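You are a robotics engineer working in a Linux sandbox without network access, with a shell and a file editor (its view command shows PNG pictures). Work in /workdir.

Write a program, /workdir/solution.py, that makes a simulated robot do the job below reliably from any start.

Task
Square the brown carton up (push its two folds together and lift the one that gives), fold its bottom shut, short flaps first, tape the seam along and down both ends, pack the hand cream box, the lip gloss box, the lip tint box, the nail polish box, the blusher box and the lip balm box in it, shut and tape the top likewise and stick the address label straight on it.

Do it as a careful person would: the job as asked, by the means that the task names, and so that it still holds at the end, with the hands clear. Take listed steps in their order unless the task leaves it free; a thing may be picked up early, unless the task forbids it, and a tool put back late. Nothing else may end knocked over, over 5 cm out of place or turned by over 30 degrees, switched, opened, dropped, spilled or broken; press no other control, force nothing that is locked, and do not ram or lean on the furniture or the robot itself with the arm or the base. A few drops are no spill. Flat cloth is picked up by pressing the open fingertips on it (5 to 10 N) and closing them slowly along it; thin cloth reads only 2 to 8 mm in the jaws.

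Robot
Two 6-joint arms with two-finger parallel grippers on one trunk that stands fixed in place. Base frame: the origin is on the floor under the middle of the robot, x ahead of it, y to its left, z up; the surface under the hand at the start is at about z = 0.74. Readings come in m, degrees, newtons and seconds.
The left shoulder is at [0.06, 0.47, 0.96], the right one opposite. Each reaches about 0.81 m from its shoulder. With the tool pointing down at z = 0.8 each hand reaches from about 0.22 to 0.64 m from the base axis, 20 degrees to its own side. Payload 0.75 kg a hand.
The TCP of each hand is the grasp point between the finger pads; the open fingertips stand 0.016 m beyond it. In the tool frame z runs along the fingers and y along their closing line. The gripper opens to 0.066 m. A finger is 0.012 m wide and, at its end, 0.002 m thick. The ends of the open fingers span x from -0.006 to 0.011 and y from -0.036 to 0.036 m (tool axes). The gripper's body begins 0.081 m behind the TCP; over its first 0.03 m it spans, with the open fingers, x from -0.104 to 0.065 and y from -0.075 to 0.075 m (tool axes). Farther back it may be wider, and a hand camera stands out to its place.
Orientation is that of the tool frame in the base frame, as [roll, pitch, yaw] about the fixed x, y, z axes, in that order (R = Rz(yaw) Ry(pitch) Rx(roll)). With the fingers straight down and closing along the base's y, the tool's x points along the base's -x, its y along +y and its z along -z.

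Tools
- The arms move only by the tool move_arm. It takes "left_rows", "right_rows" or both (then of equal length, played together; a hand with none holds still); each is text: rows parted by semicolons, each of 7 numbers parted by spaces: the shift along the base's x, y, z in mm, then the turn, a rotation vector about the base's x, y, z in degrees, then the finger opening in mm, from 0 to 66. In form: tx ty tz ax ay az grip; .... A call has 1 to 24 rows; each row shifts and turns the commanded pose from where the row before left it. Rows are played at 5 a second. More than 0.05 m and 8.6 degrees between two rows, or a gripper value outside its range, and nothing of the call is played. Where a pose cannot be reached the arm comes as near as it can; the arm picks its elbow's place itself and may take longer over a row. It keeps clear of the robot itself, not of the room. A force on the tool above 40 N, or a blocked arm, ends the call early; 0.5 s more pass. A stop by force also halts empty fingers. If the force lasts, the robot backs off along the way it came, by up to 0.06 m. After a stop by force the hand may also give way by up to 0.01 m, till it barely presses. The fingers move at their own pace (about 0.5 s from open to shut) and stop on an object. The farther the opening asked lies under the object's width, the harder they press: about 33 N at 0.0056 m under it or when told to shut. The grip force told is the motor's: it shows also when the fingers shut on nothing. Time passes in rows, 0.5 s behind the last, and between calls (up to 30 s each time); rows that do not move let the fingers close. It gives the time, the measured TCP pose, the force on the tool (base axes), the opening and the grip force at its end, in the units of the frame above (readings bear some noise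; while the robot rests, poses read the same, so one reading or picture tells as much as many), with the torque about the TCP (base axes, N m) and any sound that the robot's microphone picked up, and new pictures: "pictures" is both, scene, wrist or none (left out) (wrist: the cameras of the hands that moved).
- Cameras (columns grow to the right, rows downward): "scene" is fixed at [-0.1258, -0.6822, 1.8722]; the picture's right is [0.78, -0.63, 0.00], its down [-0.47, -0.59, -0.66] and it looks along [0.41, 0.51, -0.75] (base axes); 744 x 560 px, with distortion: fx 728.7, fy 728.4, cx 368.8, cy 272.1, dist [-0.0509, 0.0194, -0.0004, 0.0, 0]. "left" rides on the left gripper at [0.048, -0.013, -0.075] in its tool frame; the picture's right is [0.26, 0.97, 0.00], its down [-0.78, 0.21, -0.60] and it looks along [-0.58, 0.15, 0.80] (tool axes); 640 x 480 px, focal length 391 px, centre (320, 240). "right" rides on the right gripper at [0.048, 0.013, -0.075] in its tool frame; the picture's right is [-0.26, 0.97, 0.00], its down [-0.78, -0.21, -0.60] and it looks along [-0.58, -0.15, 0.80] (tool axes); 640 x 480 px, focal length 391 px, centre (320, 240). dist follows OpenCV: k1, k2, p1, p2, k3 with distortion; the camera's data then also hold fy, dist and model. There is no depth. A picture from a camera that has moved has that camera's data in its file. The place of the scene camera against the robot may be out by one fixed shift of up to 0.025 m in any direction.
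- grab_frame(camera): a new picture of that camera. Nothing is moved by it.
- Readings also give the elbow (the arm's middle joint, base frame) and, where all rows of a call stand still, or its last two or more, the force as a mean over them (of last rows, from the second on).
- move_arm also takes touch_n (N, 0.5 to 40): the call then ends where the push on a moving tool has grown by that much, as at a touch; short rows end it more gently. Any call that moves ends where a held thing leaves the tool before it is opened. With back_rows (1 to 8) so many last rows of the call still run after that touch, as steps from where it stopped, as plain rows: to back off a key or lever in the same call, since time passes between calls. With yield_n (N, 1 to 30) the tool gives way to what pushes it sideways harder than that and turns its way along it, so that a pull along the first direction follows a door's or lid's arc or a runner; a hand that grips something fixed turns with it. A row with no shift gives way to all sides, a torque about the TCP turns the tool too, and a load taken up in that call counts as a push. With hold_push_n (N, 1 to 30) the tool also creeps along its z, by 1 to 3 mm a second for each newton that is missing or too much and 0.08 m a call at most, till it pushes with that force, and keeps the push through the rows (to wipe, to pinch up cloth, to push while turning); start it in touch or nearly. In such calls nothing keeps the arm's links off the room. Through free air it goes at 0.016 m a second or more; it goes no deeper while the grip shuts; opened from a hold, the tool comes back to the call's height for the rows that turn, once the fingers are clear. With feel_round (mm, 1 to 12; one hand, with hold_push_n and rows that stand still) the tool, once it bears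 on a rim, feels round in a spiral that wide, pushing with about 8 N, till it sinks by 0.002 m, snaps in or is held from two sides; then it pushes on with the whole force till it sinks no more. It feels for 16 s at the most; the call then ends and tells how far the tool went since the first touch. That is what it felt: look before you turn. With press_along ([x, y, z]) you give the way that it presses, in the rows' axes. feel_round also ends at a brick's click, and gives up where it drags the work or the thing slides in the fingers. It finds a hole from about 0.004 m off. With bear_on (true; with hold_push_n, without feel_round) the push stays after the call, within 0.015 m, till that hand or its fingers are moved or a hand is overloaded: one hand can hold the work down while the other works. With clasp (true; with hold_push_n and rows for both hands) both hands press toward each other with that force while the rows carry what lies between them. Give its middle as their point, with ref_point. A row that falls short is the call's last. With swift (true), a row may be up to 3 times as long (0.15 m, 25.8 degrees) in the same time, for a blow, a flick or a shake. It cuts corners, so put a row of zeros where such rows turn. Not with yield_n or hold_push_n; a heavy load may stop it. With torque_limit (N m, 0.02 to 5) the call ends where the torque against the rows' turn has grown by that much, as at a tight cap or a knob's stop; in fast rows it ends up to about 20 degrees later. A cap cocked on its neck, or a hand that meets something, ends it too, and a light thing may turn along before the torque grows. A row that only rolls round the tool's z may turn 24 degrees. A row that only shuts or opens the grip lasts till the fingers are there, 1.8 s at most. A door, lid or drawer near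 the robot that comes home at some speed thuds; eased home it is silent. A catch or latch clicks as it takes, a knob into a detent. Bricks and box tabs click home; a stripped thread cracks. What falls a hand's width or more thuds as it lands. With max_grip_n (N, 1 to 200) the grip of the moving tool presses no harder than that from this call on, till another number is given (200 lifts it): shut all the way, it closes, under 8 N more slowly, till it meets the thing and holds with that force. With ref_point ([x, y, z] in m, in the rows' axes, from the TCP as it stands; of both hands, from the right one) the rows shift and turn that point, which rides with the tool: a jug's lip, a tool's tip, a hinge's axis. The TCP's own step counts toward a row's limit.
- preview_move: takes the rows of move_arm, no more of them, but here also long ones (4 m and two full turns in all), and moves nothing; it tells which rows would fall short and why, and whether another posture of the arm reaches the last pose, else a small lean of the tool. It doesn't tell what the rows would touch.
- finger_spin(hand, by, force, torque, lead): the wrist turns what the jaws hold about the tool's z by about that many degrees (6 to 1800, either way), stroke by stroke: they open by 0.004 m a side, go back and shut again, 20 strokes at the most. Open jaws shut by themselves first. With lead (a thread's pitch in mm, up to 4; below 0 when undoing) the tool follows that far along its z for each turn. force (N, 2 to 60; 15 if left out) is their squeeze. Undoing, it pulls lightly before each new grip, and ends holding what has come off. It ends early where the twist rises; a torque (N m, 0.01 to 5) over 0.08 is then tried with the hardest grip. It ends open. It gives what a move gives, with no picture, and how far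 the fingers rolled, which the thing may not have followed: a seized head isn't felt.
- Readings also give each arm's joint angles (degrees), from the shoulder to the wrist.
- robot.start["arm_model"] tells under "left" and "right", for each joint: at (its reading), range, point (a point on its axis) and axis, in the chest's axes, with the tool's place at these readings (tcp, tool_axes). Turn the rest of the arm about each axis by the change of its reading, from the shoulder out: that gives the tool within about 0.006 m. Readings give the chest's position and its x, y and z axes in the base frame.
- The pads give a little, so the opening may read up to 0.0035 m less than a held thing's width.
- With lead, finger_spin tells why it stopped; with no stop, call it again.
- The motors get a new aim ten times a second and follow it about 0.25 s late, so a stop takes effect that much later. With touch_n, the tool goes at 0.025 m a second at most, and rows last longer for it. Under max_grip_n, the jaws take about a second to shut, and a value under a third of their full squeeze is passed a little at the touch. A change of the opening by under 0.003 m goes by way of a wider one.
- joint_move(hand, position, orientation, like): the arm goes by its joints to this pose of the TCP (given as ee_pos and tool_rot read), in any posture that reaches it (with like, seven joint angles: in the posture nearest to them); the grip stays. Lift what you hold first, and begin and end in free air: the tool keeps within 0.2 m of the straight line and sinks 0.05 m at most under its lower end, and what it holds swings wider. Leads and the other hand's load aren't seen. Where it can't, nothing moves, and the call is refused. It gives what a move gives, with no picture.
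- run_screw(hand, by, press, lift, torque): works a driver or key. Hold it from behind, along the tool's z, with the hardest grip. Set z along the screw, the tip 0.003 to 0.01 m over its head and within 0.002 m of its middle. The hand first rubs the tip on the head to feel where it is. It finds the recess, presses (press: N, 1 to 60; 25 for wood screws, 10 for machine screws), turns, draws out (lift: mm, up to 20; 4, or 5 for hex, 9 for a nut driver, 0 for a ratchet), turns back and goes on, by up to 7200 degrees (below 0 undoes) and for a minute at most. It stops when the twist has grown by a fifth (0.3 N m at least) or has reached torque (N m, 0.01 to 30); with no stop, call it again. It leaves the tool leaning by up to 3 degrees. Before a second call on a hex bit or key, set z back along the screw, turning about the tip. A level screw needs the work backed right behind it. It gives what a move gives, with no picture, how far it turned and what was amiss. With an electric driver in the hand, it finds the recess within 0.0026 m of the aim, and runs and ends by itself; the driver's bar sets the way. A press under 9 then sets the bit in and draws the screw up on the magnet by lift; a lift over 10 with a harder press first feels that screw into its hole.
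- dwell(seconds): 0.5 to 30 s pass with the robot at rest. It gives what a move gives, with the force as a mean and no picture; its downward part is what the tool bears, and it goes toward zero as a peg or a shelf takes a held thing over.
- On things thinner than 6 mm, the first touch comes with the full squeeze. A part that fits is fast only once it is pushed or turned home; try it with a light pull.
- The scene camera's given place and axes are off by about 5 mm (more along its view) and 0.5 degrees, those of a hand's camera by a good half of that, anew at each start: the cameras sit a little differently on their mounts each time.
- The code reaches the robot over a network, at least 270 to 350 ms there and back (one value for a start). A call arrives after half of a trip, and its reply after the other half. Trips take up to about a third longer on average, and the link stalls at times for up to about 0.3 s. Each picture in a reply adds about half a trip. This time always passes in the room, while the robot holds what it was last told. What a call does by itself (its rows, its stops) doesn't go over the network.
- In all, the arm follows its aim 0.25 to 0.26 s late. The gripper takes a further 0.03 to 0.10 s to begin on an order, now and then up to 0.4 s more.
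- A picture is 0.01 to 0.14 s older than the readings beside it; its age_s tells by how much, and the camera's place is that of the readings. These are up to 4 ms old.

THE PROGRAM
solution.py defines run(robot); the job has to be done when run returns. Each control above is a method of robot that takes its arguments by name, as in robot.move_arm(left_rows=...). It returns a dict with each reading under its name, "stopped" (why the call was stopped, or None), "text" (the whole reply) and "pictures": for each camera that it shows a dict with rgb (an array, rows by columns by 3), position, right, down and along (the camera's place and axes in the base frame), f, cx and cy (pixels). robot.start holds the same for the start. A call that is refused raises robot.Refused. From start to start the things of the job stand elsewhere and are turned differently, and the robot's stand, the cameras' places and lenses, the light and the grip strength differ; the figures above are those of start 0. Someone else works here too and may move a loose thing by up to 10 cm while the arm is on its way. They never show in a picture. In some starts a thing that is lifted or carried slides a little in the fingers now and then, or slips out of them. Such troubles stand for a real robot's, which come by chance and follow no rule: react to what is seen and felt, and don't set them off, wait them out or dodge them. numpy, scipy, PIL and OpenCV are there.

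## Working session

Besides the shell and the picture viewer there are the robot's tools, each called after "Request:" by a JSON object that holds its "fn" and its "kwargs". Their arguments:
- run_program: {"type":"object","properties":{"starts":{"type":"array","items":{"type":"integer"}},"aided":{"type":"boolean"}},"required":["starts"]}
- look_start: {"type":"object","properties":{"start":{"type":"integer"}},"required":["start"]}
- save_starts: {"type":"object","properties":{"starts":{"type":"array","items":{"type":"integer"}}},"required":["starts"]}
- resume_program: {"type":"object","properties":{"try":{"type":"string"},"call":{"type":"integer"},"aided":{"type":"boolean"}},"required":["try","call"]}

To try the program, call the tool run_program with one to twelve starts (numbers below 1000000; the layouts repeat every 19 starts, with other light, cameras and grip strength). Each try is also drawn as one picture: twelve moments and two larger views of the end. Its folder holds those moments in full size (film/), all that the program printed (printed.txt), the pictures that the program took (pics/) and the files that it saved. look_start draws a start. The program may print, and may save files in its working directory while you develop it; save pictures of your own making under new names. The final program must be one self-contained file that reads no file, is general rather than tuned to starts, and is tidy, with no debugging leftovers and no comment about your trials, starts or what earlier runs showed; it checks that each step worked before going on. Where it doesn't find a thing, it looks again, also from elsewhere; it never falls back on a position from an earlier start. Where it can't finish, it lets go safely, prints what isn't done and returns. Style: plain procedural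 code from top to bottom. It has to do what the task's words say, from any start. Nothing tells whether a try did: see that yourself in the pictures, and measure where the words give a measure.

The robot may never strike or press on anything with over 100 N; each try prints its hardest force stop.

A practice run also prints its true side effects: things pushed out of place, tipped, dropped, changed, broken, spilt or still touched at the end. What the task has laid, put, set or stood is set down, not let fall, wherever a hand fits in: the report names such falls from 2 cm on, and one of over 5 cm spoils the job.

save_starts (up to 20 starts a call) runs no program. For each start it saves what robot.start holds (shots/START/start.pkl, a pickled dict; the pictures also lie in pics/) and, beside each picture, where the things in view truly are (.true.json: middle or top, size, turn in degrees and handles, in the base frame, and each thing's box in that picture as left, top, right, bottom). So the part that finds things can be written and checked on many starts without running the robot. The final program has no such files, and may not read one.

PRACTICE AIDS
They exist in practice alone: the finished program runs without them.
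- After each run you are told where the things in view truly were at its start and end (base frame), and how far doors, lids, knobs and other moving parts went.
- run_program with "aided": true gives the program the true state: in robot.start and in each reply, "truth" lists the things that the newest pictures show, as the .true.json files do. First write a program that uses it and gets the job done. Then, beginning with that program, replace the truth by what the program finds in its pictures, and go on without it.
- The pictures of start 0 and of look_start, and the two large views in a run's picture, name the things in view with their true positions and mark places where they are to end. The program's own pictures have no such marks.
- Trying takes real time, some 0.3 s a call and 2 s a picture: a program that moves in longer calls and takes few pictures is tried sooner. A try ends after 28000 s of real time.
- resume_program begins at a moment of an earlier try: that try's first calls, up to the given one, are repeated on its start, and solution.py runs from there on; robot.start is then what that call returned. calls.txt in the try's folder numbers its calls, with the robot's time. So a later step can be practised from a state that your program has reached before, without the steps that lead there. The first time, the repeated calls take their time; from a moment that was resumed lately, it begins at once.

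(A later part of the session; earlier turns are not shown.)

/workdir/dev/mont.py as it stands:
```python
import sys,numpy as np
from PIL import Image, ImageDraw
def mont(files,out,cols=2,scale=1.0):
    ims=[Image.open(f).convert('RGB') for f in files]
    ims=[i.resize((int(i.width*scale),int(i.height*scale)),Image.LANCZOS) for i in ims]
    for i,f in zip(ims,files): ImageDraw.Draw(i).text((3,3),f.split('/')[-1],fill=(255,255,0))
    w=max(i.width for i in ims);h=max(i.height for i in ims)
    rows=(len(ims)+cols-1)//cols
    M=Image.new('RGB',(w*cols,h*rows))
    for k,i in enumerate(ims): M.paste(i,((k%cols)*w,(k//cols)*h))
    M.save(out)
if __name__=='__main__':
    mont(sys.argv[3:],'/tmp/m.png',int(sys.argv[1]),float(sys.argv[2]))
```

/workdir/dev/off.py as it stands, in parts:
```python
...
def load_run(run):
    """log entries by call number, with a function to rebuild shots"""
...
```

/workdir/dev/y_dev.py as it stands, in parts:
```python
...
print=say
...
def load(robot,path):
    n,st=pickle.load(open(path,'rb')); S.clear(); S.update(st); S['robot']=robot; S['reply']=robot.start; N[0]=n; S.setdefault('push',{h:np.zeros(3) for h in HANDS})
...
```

```bash
cd /workdir/dev; cat b_vision.py c_survey.py
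```

```text
# ---------------------------------------------------------------- cameras

CAMERA_AT = {h: vec(0.0483, -0.0128 * SIDE[h], -0.075) for h in HANDS}
CAMERA_AXES = {h: tool(vec(-0.577, 0.153 * SIDE[h], 0.802), x=vec(0.256 * SIDE[h], 0.967, 0)) for h in HANDS}
FINGER_CORNERS = np.array([[0.008, -0.0337, TIP], [0.008, 0.0337, TIP]])


def shot_of(name, reply):
    """A picture with what is needed to tell later where its camera truly was."""
    picture = reply["pictures"][name]
    u, _, v = np.linalg.svd(np.column_stack([picture[k] for k in ("right", "down", "along")]))
    rgb = np.asarray(picture["rgb"])
    logs = np.log(cv2.GaussianBlur(rgb.astype(np.float32), (0, 0), 0.9) + 2)
    shot = {"name": name, "rgb": rgb, "at": np.array(picture["position"], float), "axes": u @ v,
            "f": vec(picture["f"], picture.get("fy", picture["f"])), "centre": vec(picture["cx"], picture["cy"]),
            "dist": np.array(picture.get("dist", np.zeros(5)), float), "light": logs.mean(2),
            "red": logs[..., 0] - 1.3 * logs[..., 1] + 0.3 * logs[..., 2], "warm": logs[..., 0] - logs[..., 2],
            "q": {h: read_joints(h, reply) for h in HANDS}, "width": {h: reply[h + "_width"] for h in HANDS}}
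    return shot


def snap(name):
    last = S["reply"]
    return shot_of(name, last if name in (last.get("pictures") or {}) else call("grab_frame", camera=name))


def camera(shot, offset=None, mount=None):
    """The true place and axes of a picture's camera, with its lens."""
    name = shot["name"]
    mount = S["mount"][name] if mount is None else mount
    if name == "scene":
        at, axes = shot["at"] + mount[:3], turn(mount[3:]) @ shot["axes"]
    else:
        p0, R0 = fk(name, shot["q"][name])
        p1, R1 = fk(name, shot["q"][name] + (S["offset"][name] if offset is None else offset))
        at = p1 + R1 @ (R0.T @ (shot["at"] - p0) + mount[:3])
        axes = R1 @ turn(mount[3:]) @ R0.T @ shot["axes"]
    return {"at": at, "axes": axes, "f": shot["f"], "centre": shot["centre"], "dist": shot["dist"]}


def project(cam, points):
    d = (np.asarray(points) - cam["at"]) @ cam["axes"]
    xy = d[..., :2] / np.maximum(d[..., 2:], 1e-3)
    r2 = np.minimum((xy ** 2).sum(-1, keepdims=True), 1.5)
    return cam["centre"] + cam["f"] * xy * (1 + cam["dist"][0] * r2 + cam["dist"][1] * r2 ** 2)


def on_level(cam, pixels, z):
    """Where the rays through these pixels meet the level plane at height z."""
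    xy = (np.asarray(pixels, float) - cam["centre"]) / cam["f"]
    xy = xy / (1 + cam["dist"][0] * (xy ** 2).sum(-1, keepdims=True))
    rays = np.concatenate([xy, np.ones_like(xy[..., :1])], -1) @ cam["axes"].T
    return cam["at"] + rays * (z - cam["at"][2]) / rays[..., 2:]


def sample(image, pixels, outside=np.nan):
    return map_coordinates(image, [pixels[..., 1], pixels[..., 0]], order=1, cval=outside, output=np.float32)


def view_pose(hand, eye, target, roll=0.0):
    """Tool pose that has the camera at eye and the target in the clear part of its picture."""
    along = unit(target - eye)
    outward = heading(bearing(eye - SHOULDER[hand]) + roll)
    R = tool(along, y=outward + 0.5 * EZ) @ turn(-0.13 * EX) @ CAMERA_AXES[hand].T
    return eye - R @ CAMERA_AT[hand], R


def dark_mask(shot):
    """Pixels that show the robot, the floor or other large dark and colourless things."""
    if "dark" not in shot:
        level = np.percentile(shot["light"], 85)
        dark = (shot["light"] < level - 1.5) | ((shot["light"] < level - 0.75) & (shot["warm"] < 0.33))
        size = 5 if shot["name"] == "scene" else 11
        dark = cv2.morphologyEx(dark.astype(np.uint8), cv2.MORPH_OPEN, np.ones((size, size)))
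        shot["dark"] = cv2.dilate(dark, np.ones((5, 5))).astype(np.float32)
    return shot["dark"]


def least_squares(residuals, x, sigma, x0=None, steps=4):
    """Gauss-Newton with a Cauchy loss on the residuals and a normal prior around x0."""
    x0 = x.copy() if x0 is None else x0
    free = np.nonzero(sigma > 0)[0]
    for _ in range(steps):
        r = residuals(x)
        J = np.column_stack([(residuals(x + np.eye(len(x))[k] * 1e-5) - r) / 1e-5 for k in free])
        w = 1 / (1 + r ** 2)
        H = J.T @ (J * w[:, None]) + np.diag(sigma[free] ** -2.0)
        x = x.copy()
        x[free] -= np.linalg.solve(H, J.T @ (w * r) + (x - x0)[free] / sigma[free] ** 2)
    return x


# ---------------------------------------------------------------- the carton as twelve boards

LONG, SHORT, DEEP, FLAP, BOARD = 0.2, 0.14, 0.096, 0.072, 0.003
FLAT = rad(2.4)


def boards(p, R, shear, flaps):
    """Centres, axes and half sizes of the four walls, the bottom flaps and the top flaps.

    p is the middle of the inner face of the front wall. In R, x runs along that wall to the
    fold that gives, y from bottom to top and z into the carton. Each four go front, right,
    back, left; a flap's angle is 0 in line with its wall and 90 degrees when shut."""
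    up = vec(np.cos(shear), 0, np.sin(shear))
    corner = [-LONG / 2 * EX, LONG / 2 * EX, LONG / 2 * EX + SHORT * up, -LONG / 2 * EX + SHORT * up]
    centres, axes, halves = np.zeros((12, 3)), np.zeros((12, 3, 3)), np.zeros((12, 3))
    for k, along in enumerate((EX, up, -EX, -up)):
        inward = vec(-along[2], 0, along[0])
        length, hinge = ((LONG, DEEP / 2), (SHORT, DEEP / 2 - 0.0035))[k % 2]
        centres[k] = corner[k] + along * length / 2 - inward * BOARD / 2
        axes[k], halves[k] = (along, EY, inward), (length / 2, DEEP / 2, BOARD / 2)
        for n, end in ((k + 4, -EY), (k + 8, EY)):
            c, s = np.cos(flaps[n - 4]), np.sin(flaps[n - 4])
            out = end * c + inward * s
            centres[n] = centres[k] + end * hinge + out * FLAP / 2
            axes[n], halves[n] = (along, out, inward * c - end * s), (length / 2 - BOARD, FLAP / 2, BOARD / 2)
    return p + centres @ R.T, axes @ R.T, halves


def flat_carton(x, y, yaw):
    return boards(vec(x, y, TABLE + BOARD), rot_z(yaw), FLAT, np.zeros(8))


def first_hit(boxes, eye, points):
    """How far along the way from eye to each point (1 is the point) a box is first met."""
    centres, axes, halves = boxes
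    start = np.einsum("bij,bj->bi", axes, eye - centres)[:, None]
    way = (points - eye) @ axes.transpose(0, 2, 1) + 1e-12
    a, b = (-halves[:, None] - start) / way, (halves[:, None] - start) / way
    enter, leave = np.minimum(a, b).max(2), np.maximum(a, b).min(2)
    return np.where((enter < leave) & (leave > 0), enter, np.inf).min(0)


def edge_samples(halves, spacing):
    """Points on the edges of boxes, in each box's own axes: box, point, direction."""
    rows = []
    for k, half in enumerate(halves):
        for i in range(3):
            count = int(2 * half[i] / spacing)
            for a in (-1, 1):
                for b in (-1, 1):
                    for t in (np.arange(count) + 0.5) / max(count, 1) * 2 - 1:
                        rows.append([k, *np.roll([t, a, b], i) * half, i])
    rows = np.array(rows)
    return rows[:, 0].astype(int), rows[:, 1:4], rows[:, 4].astype(int)


def on_boxes(boxes, index, local):
    return boxes[0][index] + np.einsum("ni,nij->nj", local, boxes[1][index])


def outline(boxes, cam, spacing=0.009):
    """Edge points that lie on the boxes' outline in a picture, with the outward normals there."""
    index, local, axis = edge_samples(boxes[2], spacing)
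    points = on_boxes(boxes, index, local)
    out = np.cross(points - cam["at"], boxes[1][index, axis])
    out /= norm(out, axis=1)[:, None] + 1e-12
    free = [np.isinf(first_hit(boxes, cam["at"], points + out * d)) for d in (2e-4, -2e-4)]
    out[free[1]] *= -1
    keep = (free[0] ^ free[1]) & np.isinf(first_hit(boxes, cam["at"], points + out * 0.004))
    keep &= (points - cam["at"]) @ cam["axes"][:, 2] > 0.03
    return index[keep], local[keep], points[keep], boxes[1][index, axis][keep], out[keep]


def profiles(images, cam, points, along, out, reach):
    """Pixels of edge points, unit normals there, and each image sampled along those normals."""
    pixels = project(cam, points)
    t = project(cam, points + along * 1e-4) - pixels
    t /= norm(t, axis=1)[:, None] + 1e-12
    n = t[:, ::-1] * (1, -1)
    n *= np.where(((project(cam, points + out * 1e-4) - pixels) * n).sum(1) < 0, -1, 1)[:, None]
    steps = np.arange(-reach - 3, reach + 4)
    grid = (pixels[:, None, None] + n[:, None, None] * steps[None, :, None, None]
            + t[:, None, None] * np.array([-3, -1, 1, 3])[None, None, :, None])
    return pixels, n, [sample(image, grid).mean(2) for image in images]


def peaks(score):
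    """Sub-pixel place (from the middle) and height of the highest value in each row."""
    score = np.nan_to_num(score)
    rows, k = np.arange(len(score)), np.clip(score.argmax(1), 1, score.shape[1] - 2)
    a, b, c = score[rows, k - 1], score[rows, k], score[rows, k + 1]
    return k + np.clip((a - c) / np.minimum(2 * (a - 2 * b + c), -1e-9), -0.5, 0.5) - score.shape[1] // 2, b


def fall(values):
    """How much the values drop across each place of their rows, three places in from the ends."""
    return (values[:, 1:-5] + values[:, 2:-4] - values[:, 4:-2] - values[:, 5:-1]) / 2


def flat_matches(shot, cam, boxes, reach):
    """Points of the flat carton's outline and slits, and the lines in the picture they lie on."""
    index, local, points, along, out = outline(boxes, cam)
    own = np.nanmedian(sample(shot["red"], project(cam, on_boxes(boxes, index, local * 0.5))))
    red = np.clip(shot["red"], own - 0.05, own + 0.015)
    pixels, n, (red, dark) = profiles((red, dark_mask(shot)), cam, points, along, out, reach)
    shift, height = peaks(fall(red) * (dark[:, :-6] + dark[:, 6:] == 0))
    good = height > 0.009
    slit_index = np.repeat([6, 10], 10)
    slit_local = np.tile(np.linspace([0.1, -0.028, 0], [0.1, 0.028, 0], 10), (2, 1))
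    axes = boxes[1][slit_index]
    slit_pixels, m, (light,) = profiles((shot["light"],), cam, on_boxes(boxes, slit_index, slit_local),
                                        axes[:, 1], axes[:, 0], reach + 2)
    slit_shift, depth = peaks(np.minimum(light[:, :-10], light[:, 10:]) - light[:, 5:-5])
    deep = depth > 0.12
    normals = np.vstack([n[good], m[deep]])
    found = np.vstack([(pixels + n * shift[:, None])[good], (slit_pixels + m * slit_shift[:, None])[deep]])
    return (np.concatenate([index[good], slit_index[deep]]), np.vstack([local[good], slit_local[deep]]),
            normals, (found * normals).sum(1))


def misfit(cam, boxes, match):
    index, local, normals, offsets = match
    return (project(cam, on_boxes(boxes, index, local)) * normals).sum(1) - offsets


# ---------------------------------------------------------------- finding the flat carton, calibrating

def table_map(shot, cam, z, cell=0.004):
    """Grid of points over the table, and their pixels in a picture."""
    x, y = np.meshgrid(np.arange(0.08, 0.84, cell), np.arange(-0.5, 0.56, cell), indexing="ij")
    points = np.stack([x, y, np.full_like(x, z)], -1)
    pixels = project(cam, points)
    pixels[(points - cam["at"]) @ cam["axes"][:, 2] < 0.03] = -9
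    return points, pixels


def search_flat(shot, cam, near=None):
    """Best place (x, y, yaw) of the flat carton in one picture, and how well it fits."""
    points, pixels = table_map(shot, cam, TABLE + 0.009)
    red, warm, light = (sample(shot[k], pixels) for k in ("red", "warm", "light"))
    seen = sample(dark_mask(shot), pixels, 1.0) == 0
    brown = seen & (np.nan_to_num(warm) > 0.6 * np.nanmedian(warm[seen]))
    level = np.median(red[brown])
    red = np.where(seen, np.clip(red, level - 0.06, level + 0.06), np.nan)
    steps = [np.nan_to_num(np.clip(np.roll(red, -1, k) - np.roll(red, 1, k), -0.03, 0.03)) / 0.03 for k in (0, 1)]
    inner = cv2.erode(brown.astype(np.uint8), np.ones((3, 3))) > 0
    groove = cv2.morphologyEx(np.nan_to_num(light), cv2.MORPH_BLACKHAT, np.ones((5, 5))) * inner
    layers = [cv2.GaussianBlur(v.astype(np.float32), (0, 0), 1.2)
              for v in (*steps, np.clip(groove / 0.3, 0, 1), seen & ~brown)]
    u, v = np.meshgrid(*[np.arange(-56, 57) * 0.004] * 2, indexing="ij")
    best = (-np.inf, None)
    for yaw in rad(np.arange(0, 360, 3)) if near is None else near[2] + rad(np.arange(-9, 10, 1.5)):
        a, b = u * np.cos(yaw) + v * np.sin(yaw), v * np.cos(yaw) - u * np.sin(yaw)
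        inside = np.clip(np.minimum(0.168 - abs(a), 0.119 - abs(b)) / 0.004 + 0.5, 0, 1)
        slit = np.clip(1 - abs(a + 0.03) / 0.004, 0, 1) * (abs(b) > 0.048) * (abs(b) < 0.116)
        kernels = (*np.gradient(inside), 2 * slit, -0.1 * inside)
        score = sum(cv2.filter2D(m, -1, k.astype(np.float32), borderType=cv2.BORDER_CONSTANT)
                    for m, k in zip(layers, kernels))
        if near is not None:
            score -= 999 * (norm(points - vec(*near[:2], TABLE) - 0.07 * heading(near[2]), axis=-1) > 0.06)
        k = np.unravel_index(score.argmax(), score.shape)
        if score[k] > best[0]:
            best = (score[k], vec(*(points[k] - 0.07 * heading(yaw))[:2], wrap(yaw)))
    return best[1], best[0]


def match_flat_alone(shot, near):
    """Match the flat carton in one picture whose camera may be a few degrees off."""
    cam = camera(shot)
    boxes = flat_carton(*search_flat(shot, cam, near)[0])
    x, middle = np.zeros(6), boxes[0].mean(0)

    def shifted(x):
        return dict(cam, at=middle + turn(x[3:]) @ (cam["at"] - middle) + x[:3], axes=turn(x[3:]) @ cam["axes"])

    for reach in (12, 8, 5, 3):
        match = flat_matches(shot, shifted(x), boxes, reach)
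        x = least_squares(lambda x: misfit(shifted(x), boxes, match) / (reach / 4), x,
                          vec(0.006, 0.006, 0.006, 0.03, 0.03, 0.03), np.zeros(6), 2)
    return match


def finger_corners(hand, shots):
    """Pixels of the two open fingertips' upper corners; the fingers are dark in all pictures."""
    light = np.max([s["light"] for s in shots], 0)
    cam, (p, R) = camera(shots[0]), fk(hand, shots[0]["q"][hand] + S["offset"][hand])
    corners = []
    for guess, side in zip(project(cam, p + FINGER_CORNERS @ R.T).astype(int), (1, -1)):
        patch = np.exp(light[guess[1] - 40:guess[1] + 40, guess[0] - 40:guess[0] + 40])
        rows, columns = np.nonzero(patch < np.mean(np.percentile(patch, [5, 60])))
        k = np.argmax(columns * side * (1.0 if side == SIDE[hand] else 0.3) - rows)
        corners.append(guess - 40 + (columns[k], rows[k]))
    return np.array(corners, float)


def calibrate(shots, place):
    """Joint offsets, camera mounts and the flat carton's place, from several pictures of it."""
    matches = [match_flat_alone(s, place) for s in shots]
    own = {h: [s for s in shots if s["name"] == h] for h in HANDS}
    corners = {h: finger_corners(h, own[h]) for h in HANDS}
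    arm = [*rad([1.3, 0.4, 0.4, 2.8, 1.5, 2.8]), *[0.003] * 3, *[0.005] * 3]
    sigma = vec(*arm, *arm, *[0.015] * 3, *[0.009] * 3, 1, 1, 1)
    x0 = vec(*np.zeros(30), *place)

    def parts(x):
        return {"left": (x[:6], x[6:12]), "right": (x[12:18], x[18:24]), "scene": (None, x[24:30])}

    def residuals(x, scale):
        boxes, part = flat_carton(*x[30:]), parts(x)
        r = [misfit(camera(s, *part[s["name"]]), boxes, m) / scale for s, m in zip(shots, matches)]
        for h in HANDS:
            p, R = fk(h, own[h][0]["q"][h] + part[h][0])
            seen = project(camera(own[h][0], *part[h]), p + FINGER_CORNERS @ R.T)
            r.append(np.tile((seen - corners[h]).ravel() / (2 * scale), 12))
        return np.concatenate(r)

    x = x0
    for scale in (20, 8, 3):
        x = least_squares(lambda x: residuals(x, scale), x, sigma, x0, 2)
    for reach in (5, 3):
        matches = [flat_matches(s, camera(s, *parts(x)[s["name"]]), flat_carton(*x[30:]), reach) for s in shots]
        x = least_squares(lambda x: residuals(x, 1.5), x, sigma, x0, 2)
    fits = [np.sum(abs(misfit(camera(s, *parts(x)[s["name"]]), flat_carton(*x[30:]), m)) < 1.5)
            for s, m in zip(shots, matches)]
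    return parts(x), x[30:], fits


# ---------------------------------------------------------------- first look

DOWN = tool(-EZ, x=-EX)


def hand_points(p, R):
    """A few points on the outside of the gripper and its cameras."""
    local = [(0, 0.036, TIP), (0, -0.036, TIP), (0.065, 0, -0.08), (-0.104, 0, -0.085), (-0.1, 0, -0.125),
             (0.025, 0.075, -0.08), (0.025, -0.075, -0.08), (-0.025, 0.075, -0.08), (-0.025, -0.075, -0.08)]
    return p + np.array(local) @ R.T


def parked(hand):
    return ik(hand, vec(0.30, 0.50 * SIDE[hand], 1.06), DOWN, rad([0, -15, 114, 0, 81, 0]))


def clear_above(hand, q0, q1, floor):
    """Whether the gripper keeps above a height, and off the card, on a way by the joints."""
    points = np.vstack([hand_points(*fk(hand, q0 + (q1 - q0) * t)) for t in np.linspace(0, 1, 12)])
    return points[:, 2].min() > floor and np.all(points[:, 0] < 0.60 + 0.4 * np.minimum(points[:, 2] - TABLE, 0.3))


def view_posture(hand, eye, target, roll, near, floor=0.87):
    """A posture that looks at the target from eye, or from a place nearer to the shoulder."""
    for back in np.arange(0, 0.21, 0.03):
        place = eye - back * heading(bearing(eye - SHOULDER[hand]))
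        for share in (1, 0.6, 0.2):
            q = ik(hand, *view_pose(hand, place, target, roll * share), near)
            if q is not None and q[4] > 0.3 and abs(q[3]) < 1.5 and q[2] > 0.65 and clear_above(hand, q, q, floor):
                return q
    return None


def survey():
    """Find the flat carton and calibrate both arms and all cameras on it."""
    for h in HANDS:
        if not jump(h, parked(h)):
            raise Unfinished("the %s arm does not move" % h)
    scene = snap("scene")
    place, _ = search_flat(scene, camera(scene))
    middle = vec(*place[:2], TABLE) + 0.07 * heading(place[2])
    shots = [scene]
    for h, other in (HANDS, HANDS[::-1]):
        s = SIDE[h]
        views = (((-0.04, 0.22 * s, 0.29), 0), ((0.02, 0.12 * s, 0.28), -70 * s), ((-0.08, 0.10 * s, 0.27), 20 * s),
                 ((-0.16, 0.02 * s, 0.28), 90 * s), ((-0.19, 0.12 * s, 0.25), 0))
        for shift, roll in views:
            q = view_posture(h, middle + shift, middle, rad(roll), S["q"][h])
            if q is not None and clear_above(h, S["q"][h], q, 0.85):
                swing({h: [q]}, rest=2, pictures="wrist")
                shots.append(snap(h))
        swing({h: [parked(h)]})
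    parts, place, fits = calibrate(shots, place)
    for name, (offset, mount) in parts.items():
        S["mount"][name] = mount
        if name in HANDS:
            S["offset"][name] = offset
            S["q"][name] = S["q"][name] + offset
    S["flat"] = place
    print("carton at", place, deg(place[2]), fits)
```

```bash
cd /workdir/dev; cat y_dev.py x7.py x10.py mk.sh mock.py off.py
```

```text
# ================= dev harness
import pickle, json, os, time, glob, traceback
np.set_printoptions(precision=4, suppress=True, linewidth=220)
LOG=[]; N=[0]
_call=call
def call(name, **a):
    r=_call(name, **a); N[0]+=1
    LOG.append(dict(n=N[0],name=name,args=a,r={k:v for k,v in r.items() if k!='pictures'},pics={c:{k:v for k,v in p.items() if k!='rgb'} for c,p in (r.get('pictures') or {}).items()},
        q=dict(S['q']),command=dict(S['command']),drag=dict(S['drag']),offset=dict(S['offset']),mount=dict(S['mount']),S=pickle.dumps({k:v for k,v in S.items() if k not in('robot','reply')})))
    for c,p in (r.get('pictures') or {}).items(): cv2.imwrite('p%03d_%s.png'%(N[0],c),np.ascontiguousarray(p['rgb'][...,::-1]))
    odd=[l for l in r['text'].split('\n') if not l.startswith(('left_','right_','time_s','chest','taken','stops so far','left joints','right joints','pictures')) and l.strip()]
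    if odd: say('[%d]'%N[0],' | '.join(odd)[:260])
    return r
OUT=[]
def say(*a):
    with open('out.txt','a') as f: f.write(' '.join(str(v) for v in a)+'\n')
print=say
def ckpt(name):
    st={k:v for k,v in S.items() if k not in('robot','reply')}
    pickle.dump((N[0],st),open('ck_%s.pkl'%name,'wb')); say('CKPT',name,'call',N[0],'t',S['reply']['time_s'])
def load(robot,path):
    n,st=pickle.load(open(path,'rb')); S.clear(); S.update(st); S['robot']=robot; S['reply']=robot.start; N[0]=n; S.setdefault('push',{h:np.zeros(3) for h in HANDS})
def T(name):
    for t in S['reply'].get('truth') or []:
        if t['name']==name: return t
SEEN={}
def tr(tag=''):
    o=[]
    for t in S['reply'].get('truth') or []:
        n=t['name']
        if n=='brown carton': o.insert(0,'carton %s yaw %s tilt %s'%(t['centre'],t['yaw'],t['tilt']))
        elif 'now' in t: o.append(''.join(w[0] if w not in('back','bottom') else w[:2] for w in n.split()[2:])+'=%.0f'%t['now'])
    say('   T',tag,'#%d'%N[0],' '.join(o[:1]+sorted(o[1:])))
def sh(h,tag=''):
    p,R=where(h); a=aim(h)
    say(tag,'#%d'%N[0],h[0],'t',S['reply']['time_s'],'p',p.round(3),'err',((p-a[0])*1000).round(1),deg(turn_of(R@a[1].T)).round(1),'F',S['reply'][h+'_ft_force'],S['reply'][h+'_torque'],'w',width(h))
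def tip_pose(point,R,local=(0.003,0,TIP)):
    return point-R@np.array(local),R
def wall():
    for n in('right','left'):
        w=T('brown carton %s wall'%n)
        if w: return w['now']
    w=T('brown carton back wall'); return 180-w['now'] if w else None
def pics(*cs):
    for c in cs: call('grab_frame',camera=c)
def run(robot):
    try:
        if robot.start['time_s']==0: begin(robot)
        else:
            d=glob.glob('/workdir/runs/%s*'%RESUME[0])[0]
            if isinstance(RESUME[1],str): load(robot,d+'/ck_%s.pkl'%RESUME[1])
            else:
                e=[e for e in pickle.load(open(d+'/log.pkl','rb')) if e['n']==RESUME[1]][0]
                S.clear(); S.update(pickle.loads(e['S'])); S['robot']=robot; S['reply']={**e['r'],**robot.start}; N[0]=e['n']
                if e['r']['stopped']: take_stop(HANDS)
        main()
    except Exception: say(traceback.format_exc())
    finally:
        try: ckpt('end')
        finally: pickle.dump(LOG,open('log.pkl','wb'))
RESUME=('007_start11','cal')
def main():
    x,y,yaw=S['flat']; o=vec(x,y-0.002,TABLE); X=heading(yaw); Y=heading(yaw+np.pi/2)
    def L(a,z,t=21):
        t=rad(t); return tip_pose(o+X*a+EZ*z,tool(X*np.sin(t)-EZ*np.cos(t),x=X),(0.008,0,TIP))
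    def Rr(a,z,t=20):
        t=rad(t); return tip_pose(o+X*a+EZ*z,tool(-X*np.sin(t)-EZ*np.cos(t),x=-X),(0.008,0,TIP))
    qs={'left':[ik('left',*L(-0.122,0.10),parked('left'))],'right':[ik('right',*Rr(0.25,0.10,5),parked('right'))]}
    swing(qs)
    move({'left':[L(-0.122,0.02)],'right':[Rr(0.25,0.02,5)]},0.1)
    move({'left':[L(-0.122,0.003)],'right':[Rr(0.25,0.002,5)]},0.03)
    move({'right':[Rr(0.218,0.002,5),Rr(0.226,0.002,10),Rr(0.226,0.002,20)]},0.03,pictures='both'); sh('left');sh('right');tr()
    z0=where('right')[0][2]-aim('right')[0][2]+0.002-0.0034
    o=o-0.02*X
    def arc(a,t=20):
        a=rad(a); return Rr(0.1+0.14*np.cos(a),z0+0.002+0.14*np.sin(a),t)
    move({'right':[Rr(0.246,0.02),Rr(0.246,z0+0.008)]},0.03,rest=2); sh('right')
    ckpt('ready')
    for F in (3,6):
        S['push']={'left':F*X,'right':-F*X}
        move({'left':[L(-0.100,0.003)],'right':[arc(2.4)]},0.03,rest=2); sh('left');sh('right');tr()
    move({'right':[arc(7)]},0.02,pictures='wrist'); sh('left');sh('right');tr()
    for F in (9,12):
        if wall()>4: break
        S['push']={'left':F*X,'right':-F*X}
        move({'left':[L(-0.100,0.003)],'right':[arc(7)]},0.03,rest=2); sh('left');sh('right');tr()
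    if wall()<4: return
    S['push']={'left':4*X,'right':-4*X}
    for a,t in ((15,20),(25,20),(35,22),(45,28),(55,34),(65,40)):
        move({'left':[L(-0.100,0.003,21)],'right':[arc(a,t)]},0.04); sh('left');sh('right');tr()
    pics('left','right','scene')
    ckpt('half')
    S['push']={'left':0*X,'right':0*X}
    p,R=aim('right'); go('right',p+0.08*X,pictures='both'); tr('right off')
    call('dwell',seconds=3); tr('later')
RESUME=('007_start11','cal')
def look(h,eye,tgt,floor=0.835):
    best=None
    for roll in range(-180,180,15):
        Rc=tool(unit(tgt-eye),y=heading(bearing(eye-SHOULDER[h]))+0.5*EZ)@rot_z(rad(roll)); R=Rc@turn(-0.15*EX)@CAMERA_AXES[h].T
        p=eye-R@CAMERA_AT[h]
        for q in postures(h,p,R):
            if hand_points(p,R)[:,2].min()>floor and clear_above(h,S['q'][h],q,floor-0.01) and chain(h,q)[2][3][2]>0.9:
                c=np.abs(q-S['q'][h]).sum()+2*abs(q[3])
                if best is None or c<best[0]: best=(c,q)
    if best is None: say('no view',eye); return
    swing({h:[best[1]]},rest=2,pictures='wrist')
def main():
    g=vec(0.466,-0.253,0.775)
    for e,t in (((0.0,0,0.27),(0,0,0)),((0.10,0.0,0.19),(0.115,0,0)),((-0.06,0,0.17),(-0.06,0,0)),((0.09,-0.13,0.18),(0.10,0,0)),((0.02,-0.17,0.16),(0.02,0,0)),((0.07,0.10,0.15),(0.11,0,0)),((-0.07,0.12,0.16),(0.0,0,0))):
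        look('right',g+e,g+t)
    swing({'right':[parked('right')]})
    look('left',g+(0.06,0.21,0.15),g+(0.11,0,0))
    look('left',g+(-0.02,0.22,0.13),g+(0.0,0,0))
#!/bin/bash
cd /workdir/dev; cat [a-m]_*.py y_dev.py $1 > ../solution.py; python3 -c "import ast;ast.parse(open('/workdir/solution.py').read())"
"""kinematic mock: python3 mock.py <start> [ckpt.pkl]  runs ../solution.py in /tmp/mock"""
import sys,os,pickle,json,numpy as np,runpy,shutil
from scipy.spatial.transform import Rotation as Rot
os.makedirs('/tmp/mock',exist_ok=True); os.chdir('/tmp/mock')
if os.path.exists('out.txt'): os.remove('out.txt')
G={}; exec(compile(open('/workdir/solution.py').read(),'/workdir/solution.py','exec'),G)
import glob
RES=G.get('RESUME') if len(sys.argv)<2 else None
if RES:
    d=glob.glob('/workdir/runs/%s*'%RES[0])[0]; sys.argv.append(str(int(d.split('start')[-1])%19))
st=pickle.load(open(f'/workdir/shots/{sys.argv[1]}/start.pkl','rb'))
class Refused(Exception): pass
class Mock:
    Refused=Refused
    def __init__(s):
        s.start=st; s.cmd={h:G['read_pose'](h,st) for h in G['HANDS']}; s.q={h:G['read_joints'](h,st) for h in G['HANDS']}; s.t=0; s.w={h:0.066 for h in s.q}
        s.truth=json.load(open(f'/workdir/shots/{sys.argv[1]}/pics/000_scene.true.json'))['things']; s.trace=[]
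    def rep(s,pics=()):
        r={'stopped':None,'text':'','time_s':round(s.t,1),'truth':s.truth,'pictures':{c:st['pictures'][c] for c in pics}}
        for h in s.q:
            q=s.q[h]+G['sag'](h,s.q[h])-G['FRICTION']*G['S']['drag'][h]; p,R=G['fk'](h,q)
            r[h+'_ee_pos']=list(p); r[h+'_tool_rot']=list(Rot.from_matrix(R).as_euler('xyz',degrees=True)); r[h+'_joint angles']=list(np.insert(np.degrees(q*G['JOINT_SIGN'][h]),2,0))
            r[h+'_width']=s.w[h]; r[h+'_ft_force']=[0,0,0]; r[h+'_torque']=[0,0,0]; r[h+'_grip_force']=0
        return r
    def move_arm(s,pictures=None,**a):
        hs=[h for h in s.q if h+'_rows' in a]; rows={h:[np.array(x.split(),float) for x in a[h+'_rows'].split(';')] for h in hs}
        assert len({len(v) for v in rows.values()})==1 and len(rows[hs[0]])<=24
        for k in range(len(rows[hs[0]])):
            for h in hs:
                v=rows[h][k]; assert 0<=v[6]<=66.001
                p,R=s.cmd[h]; s.cmd[h]=(p+v[:3]/1000,Rot.from_rotvec(v[3:6],degrees=True).as_matrix()@R); s.w[h]=v[6]/1000
                q=G['ik'](h,*s.cmd[h],s.q[h],slack=0.1)
                if q is None: G['say']('MOCK unreachable',h,s.cmd[h][0])
                else: s.q[h]=q
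            s.t+=0.2; s.trace.append((G['N'][0]+1,dict(s.q),dict(s.w)))
        s.t+=0.9
        return s.rep({None:(),'scene':('scene',),'wrist':hs,'both':hs+['scene']}[pictures])
    def joint_move(s,hand,position,orientation,like):
        s.cmd[hand]=(np.array(position),Rot.from_euler('xyz',orientation,degrees=True).as_matrix()); s.q[hand]=G['ik'](hand,*s.cmd[hand],np.radians(np.delete(like,2))*G['JOINT_SIGN'][hand],slack=0.1); s.t+=2.5
        return s.rep()
    def grab_frame(s,camera): return {'text':'','stopped':None,'pictures':{camera:st['pictures'][camera]},'truth':s.truth}
    def dwell(s,seconds): s.t+=seconds; return s.rep()
m=Mock(); G['MOCK']=True
if RES:
    if isinstance(RES[1],str): ck=pickle.load(open(d+'/ck_%s.pkl'%RES[1],'rb'))[1]
    else:
        e=[e for e in pickle.load(open(d+'/log.pkl','rb')) if e['n']==RES[1]][0]; ck=pickle.loads(e['S']); m.truth=e['r'].get('truth') or m.truth
    m.w=dict(ck['grip']); m.cmd=dict(ck['command']); m.q={h:G['ik'](h,*m.cmd[h],ck['q'][h],slack=0.2) for h in m.q}; m.t=1
    G['S'].update(ck); m.start=m.rep()
else:
    t=[t for t in m.truth if t['name']=='brown carton'][0]; pl=np.array([*t['centre'][:2],np.radians(t['yaw'])])
    G['calibrate']=lambda shots,place:({},pl,[])
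    G['search_flat']=lambda *a:(pl,100)
G['run'](m); pickle.dump(m.trace,open('trace.pkl','wb'))
print(''.join(l for l in open('out.txt') if not l.startswith(('   T',' #'))))
import pickle,json,time,sys,glob
for f in ('a_base.py','b_vision.py'): exec(open('/workdir/dev/'+f).read())
np.set_printoptions(precision=4,suppress=True,linewidth=200)
class Fake:
    def __init__(s,st): s.start=st
def start(s):
    st=pickle.load(open(f'/workdir/shots/{s}/start.pkl','rb')); begin(Fake(st)); return st
def draw_boxes(shot,boxes,cam=None,col=(0,255,0),im=None):
    cam=cam or camera(shot); im=shot['rgb'].copy() if im is None else im
    i,l,a=edge_samples(boxes[2],0.004); P=on_boxes(boxes,i,l); k=(first_hit(boxes,cam['at'],P)>0.995)&((P-cam['at'])@cam['axes'][:,2]>0.02)
    for u in project(cam,P[k]):
        x,y=int(round(u[0])),int(round(u[1]))
        if 0<=x<im.shape[1] and 0<=y<im.shape[0]: im[y,x]=col
    return im
def sheet(ims,cols=3,size=(640,480),out='/tmp/m.png'):
    ims=[cv2.resize(i,size,interpolation=cv2.INTER_AREA) for i in ims]
    while len(ims)%cols: ims.append(ims[0]*0)
    cv2.imwrite(out,np.vstack([np.hstack(ims[k:k+cols]) for k in range(0,len(ims),cols)])[...,::-1])
def load_run(run):
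    """log entries by call number, with a function to rebuild shots"""
    d=glob.glob('/workdir/runs/%s*'%run)[0]; L={e['n']:e for e in pickle.load(open(d+'/log.pkl','rb'))}
    def shot(n,c):
        e=L[n]; S['offset']=e['offset']; S['mount']=e['mount']
        pic=dict(e['pics'][c],rgb=cv2.imread('%s/p%03d_%s.png'%(d,n,c))[...,::-1].copy())
        S['reply']=dict(e['r'],pictures={c:pic})
        return shot_of(c,S['reply'])
    return L,shot
```

View /workdir/start0/pics/000_scene.png

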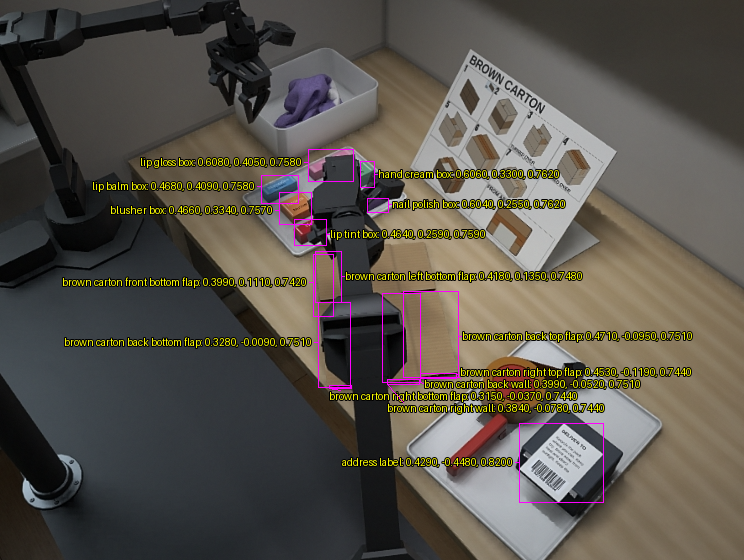

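```bash
cd /workdir; cat shots/11/pics/000_scene.true.json | python3 -c "
import json,sys
d=json.load(sys.stdin)
for t in d['things']: print({k:v for k,v in t.items() if k!='box'})
print([k for k in d])
"; ls runs; cd dev; python3 mont.py 3 0.8 ../runs/018*/p0*_*.png
```

```text
{'name': 'brown carton', 'centre': [0.466, 0.104, 0.742], 'size': [0.2, 0.096, 0.004], 'yaw': -91.0, 'tilt': 0, 'foot_top_z': [0.74, 0.743]}
{'name': 'hand cream box', 'centre': [0.587, 0.385, 0.762], 'size': [0.038, 0.11, 0.034], 'yaw': -92.0, 'tilt': 0, 'foot_top_z': [0.745, 0.779]}
{'name': 'brown carton inside', 'top': [0.424, 0.105, 0.813], 'size': [0.188, 0.128], 'yaw': -91.0}
{'name': 'lip gloss box', 'centre': [0.589, 0.46, 0.758], 'size': [0.026, 0.11, 0.026], 'yaw': -92.0, 'tilt': 0, 'foot_top_z': [0.745, 0.771]}
{'name': 'lip tint box', 'centre': [0.445, 0.313, 0.759], 'size': [0.028, 0.1, 0.028], 'yaw': -92.0, 'tilt': 0, 'foot_top_z': [0.745, 0.773]}
{'name': 'nail polish box', 'centre': [0.585, 0.31, 0.762], 'size': [0.034, 0.078, 0.034], 'yaw': -92.0, 'tilt': 0, 'foot_top_z': [0.745, 0.779]}
{'name': 'blusher box', 'centre': [0.447, 0.388, 0.757], 'size': [0.054, 0.06, 0.024], 'yaw': -92.0, 'tilt': 0, 'foot_top_z': [0.745, 0.769]}
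{'name': 'lip balm box', 'centre': [0.449, 0.463, 0.758], 'size': [0.026, 0.078, 0.026], 'yaw': -92.0, 'tilt': 0, 'foot_top_z': [0.745, 0.771]}
{'name': 'address label', 'centre': [0.441, -0.398, 0.82], 'size': [0.076, 0.114, 0.0], 'yaw': -84.0, 'tilt': 0, 'foot_top_z': [0.819, 0.821]}
{'name': 'brown carton back bottom flap', 'centre': [0.379, -0.034, 0.751], 'handles': [[0.351, -0.066, 0.751]], 'moves': 'turns', 'axis': [-0.03, -1.0, 0.0], 'pivot': [0.415, -0.035, 0.751], 'now': 0.0, 'shut_open': [90.0, 0.0]}
{'name': 'brown carton front bottom flap', 'centre': [0.382, 0.106, 0.742], 'handles': [[0.356, 0.139, 0.742]], 'moves': 'turns', 'axis': [0.03, 1.0, 0.0], 'pivot': [0.418, 0.105, 0.742], 'now': 0.0, 'shut_open': [90.0, 0.0]}
{'name': 'brown carton right bottom flap', 'centre': [0.382, -0.064, 0.744], 'handles': [[0.355, -0.041, 0.743]], 'moves': 'turns', 'axis': [0.03, 1.0, -0.03], 'pivot': [0.418, -0.065, 0.744], 'now': -0.0, 'shut_open': [90.0, 0.0]}
{'name': 'brown carton left bottom flap', 'centre': [0.387, 0.136, 0.748], 'handles': [[0.359, 0.114, 0.749]], 'moves': 'turns', 'axis': [-0.03, -1.0, 0.03], 'pivot': [0.423, 0.135, 0.748], 'now': 0.0, 'shut_open': [90.0, 0.0]}
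{'name': 'brown carton back wall', 'centre': [0.463, -0.036, 0.751], 'moves': 'turns', 'axis': [-1.0, 0.03, 0.0], 'pivot': [0.46, -0.136, 0.749], 'now': 178.0, 'shut_open': [90.0, 0.0]}
{'name': 'brown carton right wall', 'centre': [0.462, -0.067, 0.744], 'moves': 'turns', 'axis': [-1.0, 0.03, 0.0], 'pivot': [0.464, 0.004, 0.743], 'now': 2.0, 'shut_open': [90.0, 0.0]}
{'name': 'brown carton left wall', 'centre': [0.467, 0.134, 0.748], 'moves': 'turns', 'axis': [-1.0, 0.03, 0.0], 'pivot': [0.465, 0.064, 0.749], 'now': 2.0, 'shut_open': [90.0, 0.0]}
['time_s', 'things']
002_start1
003_start0
004_start0
005_start11
005_start2
006_start11
007_start11
008_start11
009_start11
010_start11
011_start11
012_start11
013_start11
014_start11
015_start11
016_start11
017_start11
018_start11
```

View /tmp/m.png

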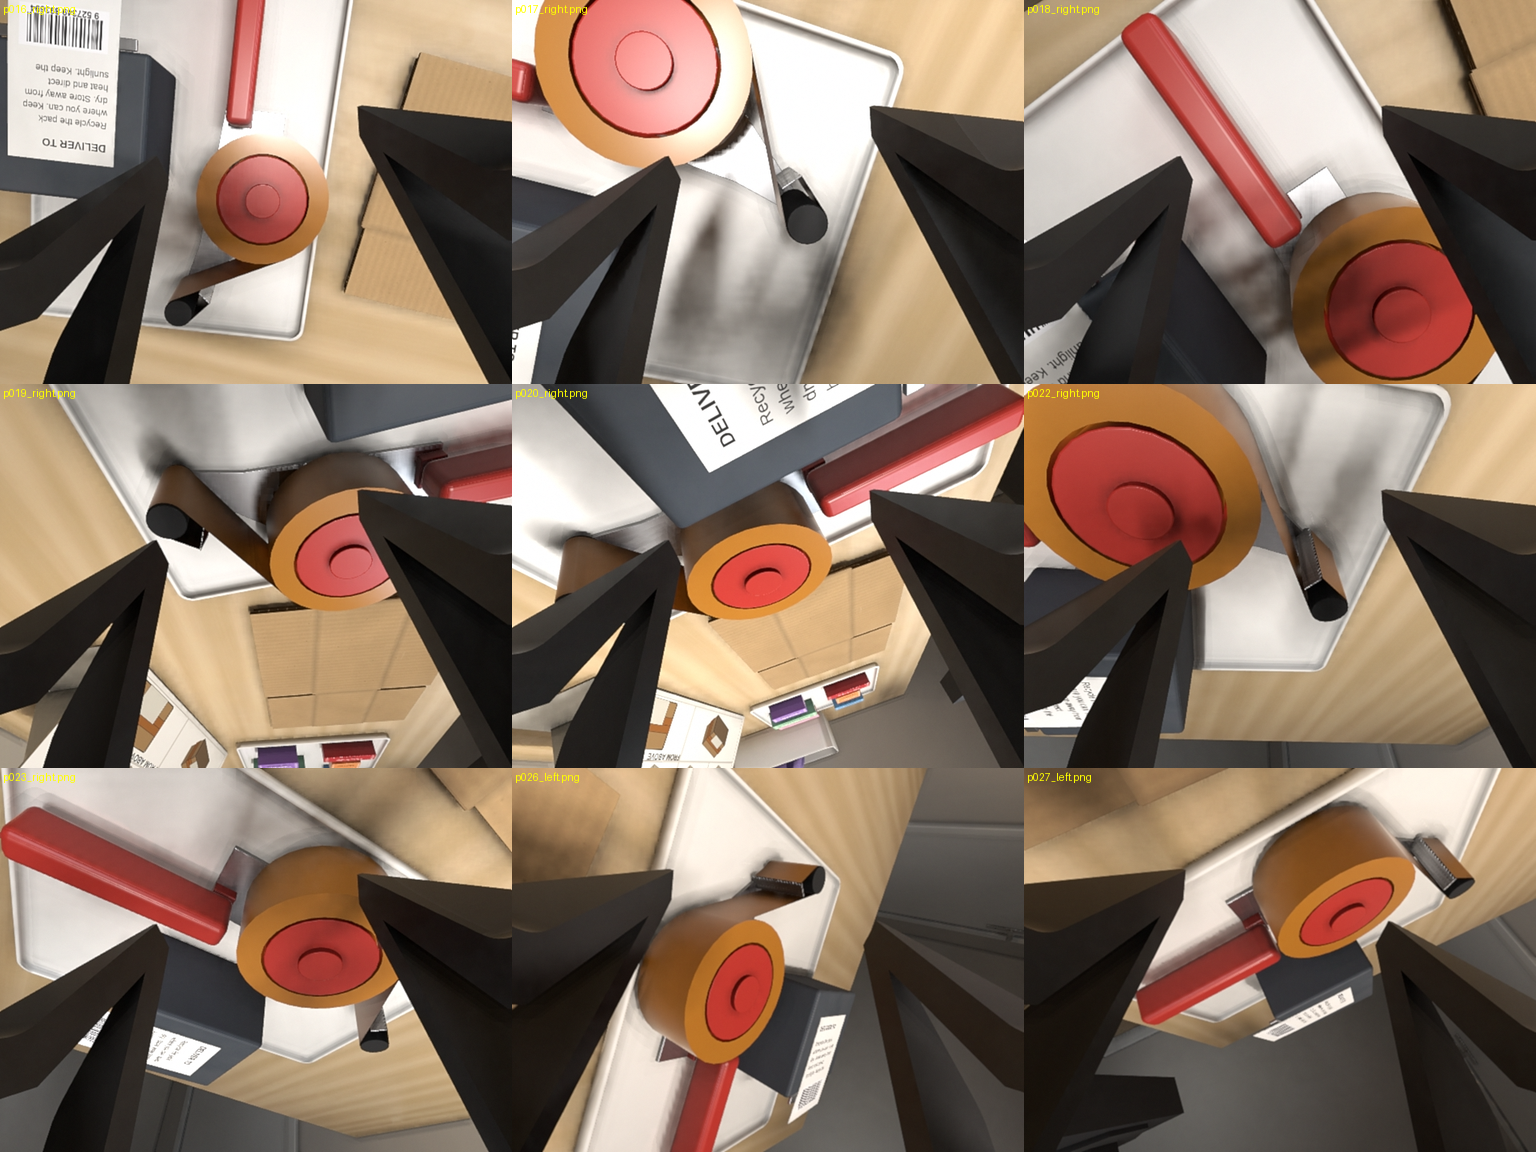

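```bash
cd /workdir/dev; cat z_g2.py; python3 - <<'E'
exec(open('off.py').read())
L,shot=load_run('018')
for t in L[16]['r']['truth']:
    if 'carton' not in t['name']: print(t)
E
```

```text
exec(open('/workdir/dev/off.py').read())
L,shot=load_run('018')
print([t for t in L[16]['r']['truth'] if 'gun' in t['name'] or 'label' in t['name']])
def rect(n,c,z,x0,x1,y0,y1,res,step):
    s=shot(n,c); cam=camera(s); g=vec(0.462+0.005,-0.255+0.002,0); Rg=rot_z(rad(5.5))
    u,v=np.meshgrid(np.arange(x0,x1,res),np.arange(y1,y0,-res))
    P=g+u[...,None]*Rg[:,0]+v[...,None]*Rg[:,1]+z*EZ
    px=project(cam,P).astype(np.float32)
    im=cv2.remap(s['rgb'],px[...,0],px[...,1],cv2.INTER_CUBIC); im=(255*(im/255.)**0.6).astype(np.uint8).copy()
    for a in range(-200,201,step):
        x=int((a/1000-x0)/res)
        if 0<=x<im.shape[1]: im[::5,x]=(0,0,255); cv2.putText(im,str(a),(x+1,12),0,0.35,(0,0,255))
        y=int((y1-a/1000)/res)
        if 0<=y<im.shape[0]: im[y,::5]=(0,0,255); cv2.putText(im,str(a),(0,y-2),0,0.35,(0,0,255))
    cv2.putText(im,'%d z=%.3f'%(n,z),(40,im.shape[0]-8),0,0.5,(0,128,0)); print(n,Rg.T@(cam['at']-g))
    return im
top=np.hstack([rect(16,'right',0.799,-0.17,0.18,-0.08,0.08,0.0005,20),rect(18,'right',0.791,-0.17,0.18,-0.08,0.08,0.0005,20)])
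mid=np.hstack([rect(n,c,z,0.09,0.16,-0.07,0.0,0.0002,10) for n,c,z in((17,'right',0.799),(19,'right',0.799),(22,'right',0.799),(26,'left',0.799))])
low=np.hstack([rect(17,'right',0.747,-0.17,0.18,-0.08,0.08,0.0005,20),rect(23,'right',0.791,-0.17,0.18,-0.08,0.08,0.0005,20)])
w=min(top.shape[1],mid.shape[1]); cv2.imwrite('/tmp/m.png',np.vstack([top[:,:w],mid[:,:w],low[:,:w]])[...,::-1])
{'name': 'hand cream box', 'centre': [0.587, 0.385, 0.762], 'size': [0.038, 0.11, 0.034], 'yaw': -92.0, 'tilt': 0, 'foot_top_z': [0.745, 0.779]}
{'name': 'lip gloss box', 'centre': [0.589, 0.46, 0.758], 'size': [0.026, 0.11, 0.026], 'yaw': -92.0, 'tilt': 0, 'foot_top_z': [0.745, 0.771]}
{'name': 'lip tint box', 'centre': [0.445, 0.313, 0.759], 'size': [0.028, 0.1, 0.028], 'yaw': -92.0, 'tilt': 0, 'foot_top_z': [0.745, 0.773]}
{'name': 'nail polish box', 'centre': [0.585, 0.31, 0.762], 'size': [0.034, 0.078, 0.034], 'yaw': -92.0, 'tilt': 0, 'foot_top_z': [0.745, 0.779]}
{'name': 'blusher box', 'centre': [0.447, 0.388, 0.757], 'size': [0.054, 0.06, 0.024], 'yaw': -92.0, 'tilt': 0, 'foot_top_z': [0.745, 0.769]}
{'name': 'lip balm box', 'centre': [0.449, 0.463, 0.758], 'size': [0.026, 0.078, 0.026], 'yaw': -92.0, 'tilt': 0, 'foot_top_z': [0.745, 0.771]}
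{'name': 'address label', 'centre': [0.441, -0.398, 0.82], 'size': [0.076, 0.114, 0.0], 'yaw': -84.0, 'tilt': 0, 'foot_top_z': [0.819, 0.821]}
{'name': 'red tape gun', 'centre': [0.462, -0.255, 0.774], 'size': [0.307, 0.125, 0.058], 'yaw': 6.0, 'tilt': 0, 'foot_top_z': [0.745, 0.803], 'handles': [[0.371, -0.282, 0.774]]}
{'name': 'label feeder', 'centre': [0.466, -0.396, 0.782], 'size': [0.12, 0.118, 0.075], 'yaw': -84.0, 'tilt': 0, 'foot_top_z': [0.745, 0.82]}
{'name': 'white tool tray', 'centre': [0.478, -0.324, 0.746], 'size': [0.28, 0.36, 0.013], 'yaw': -84.0, 'tilt': 0, 'foot_top_z': [0.74, 0.753]}
```

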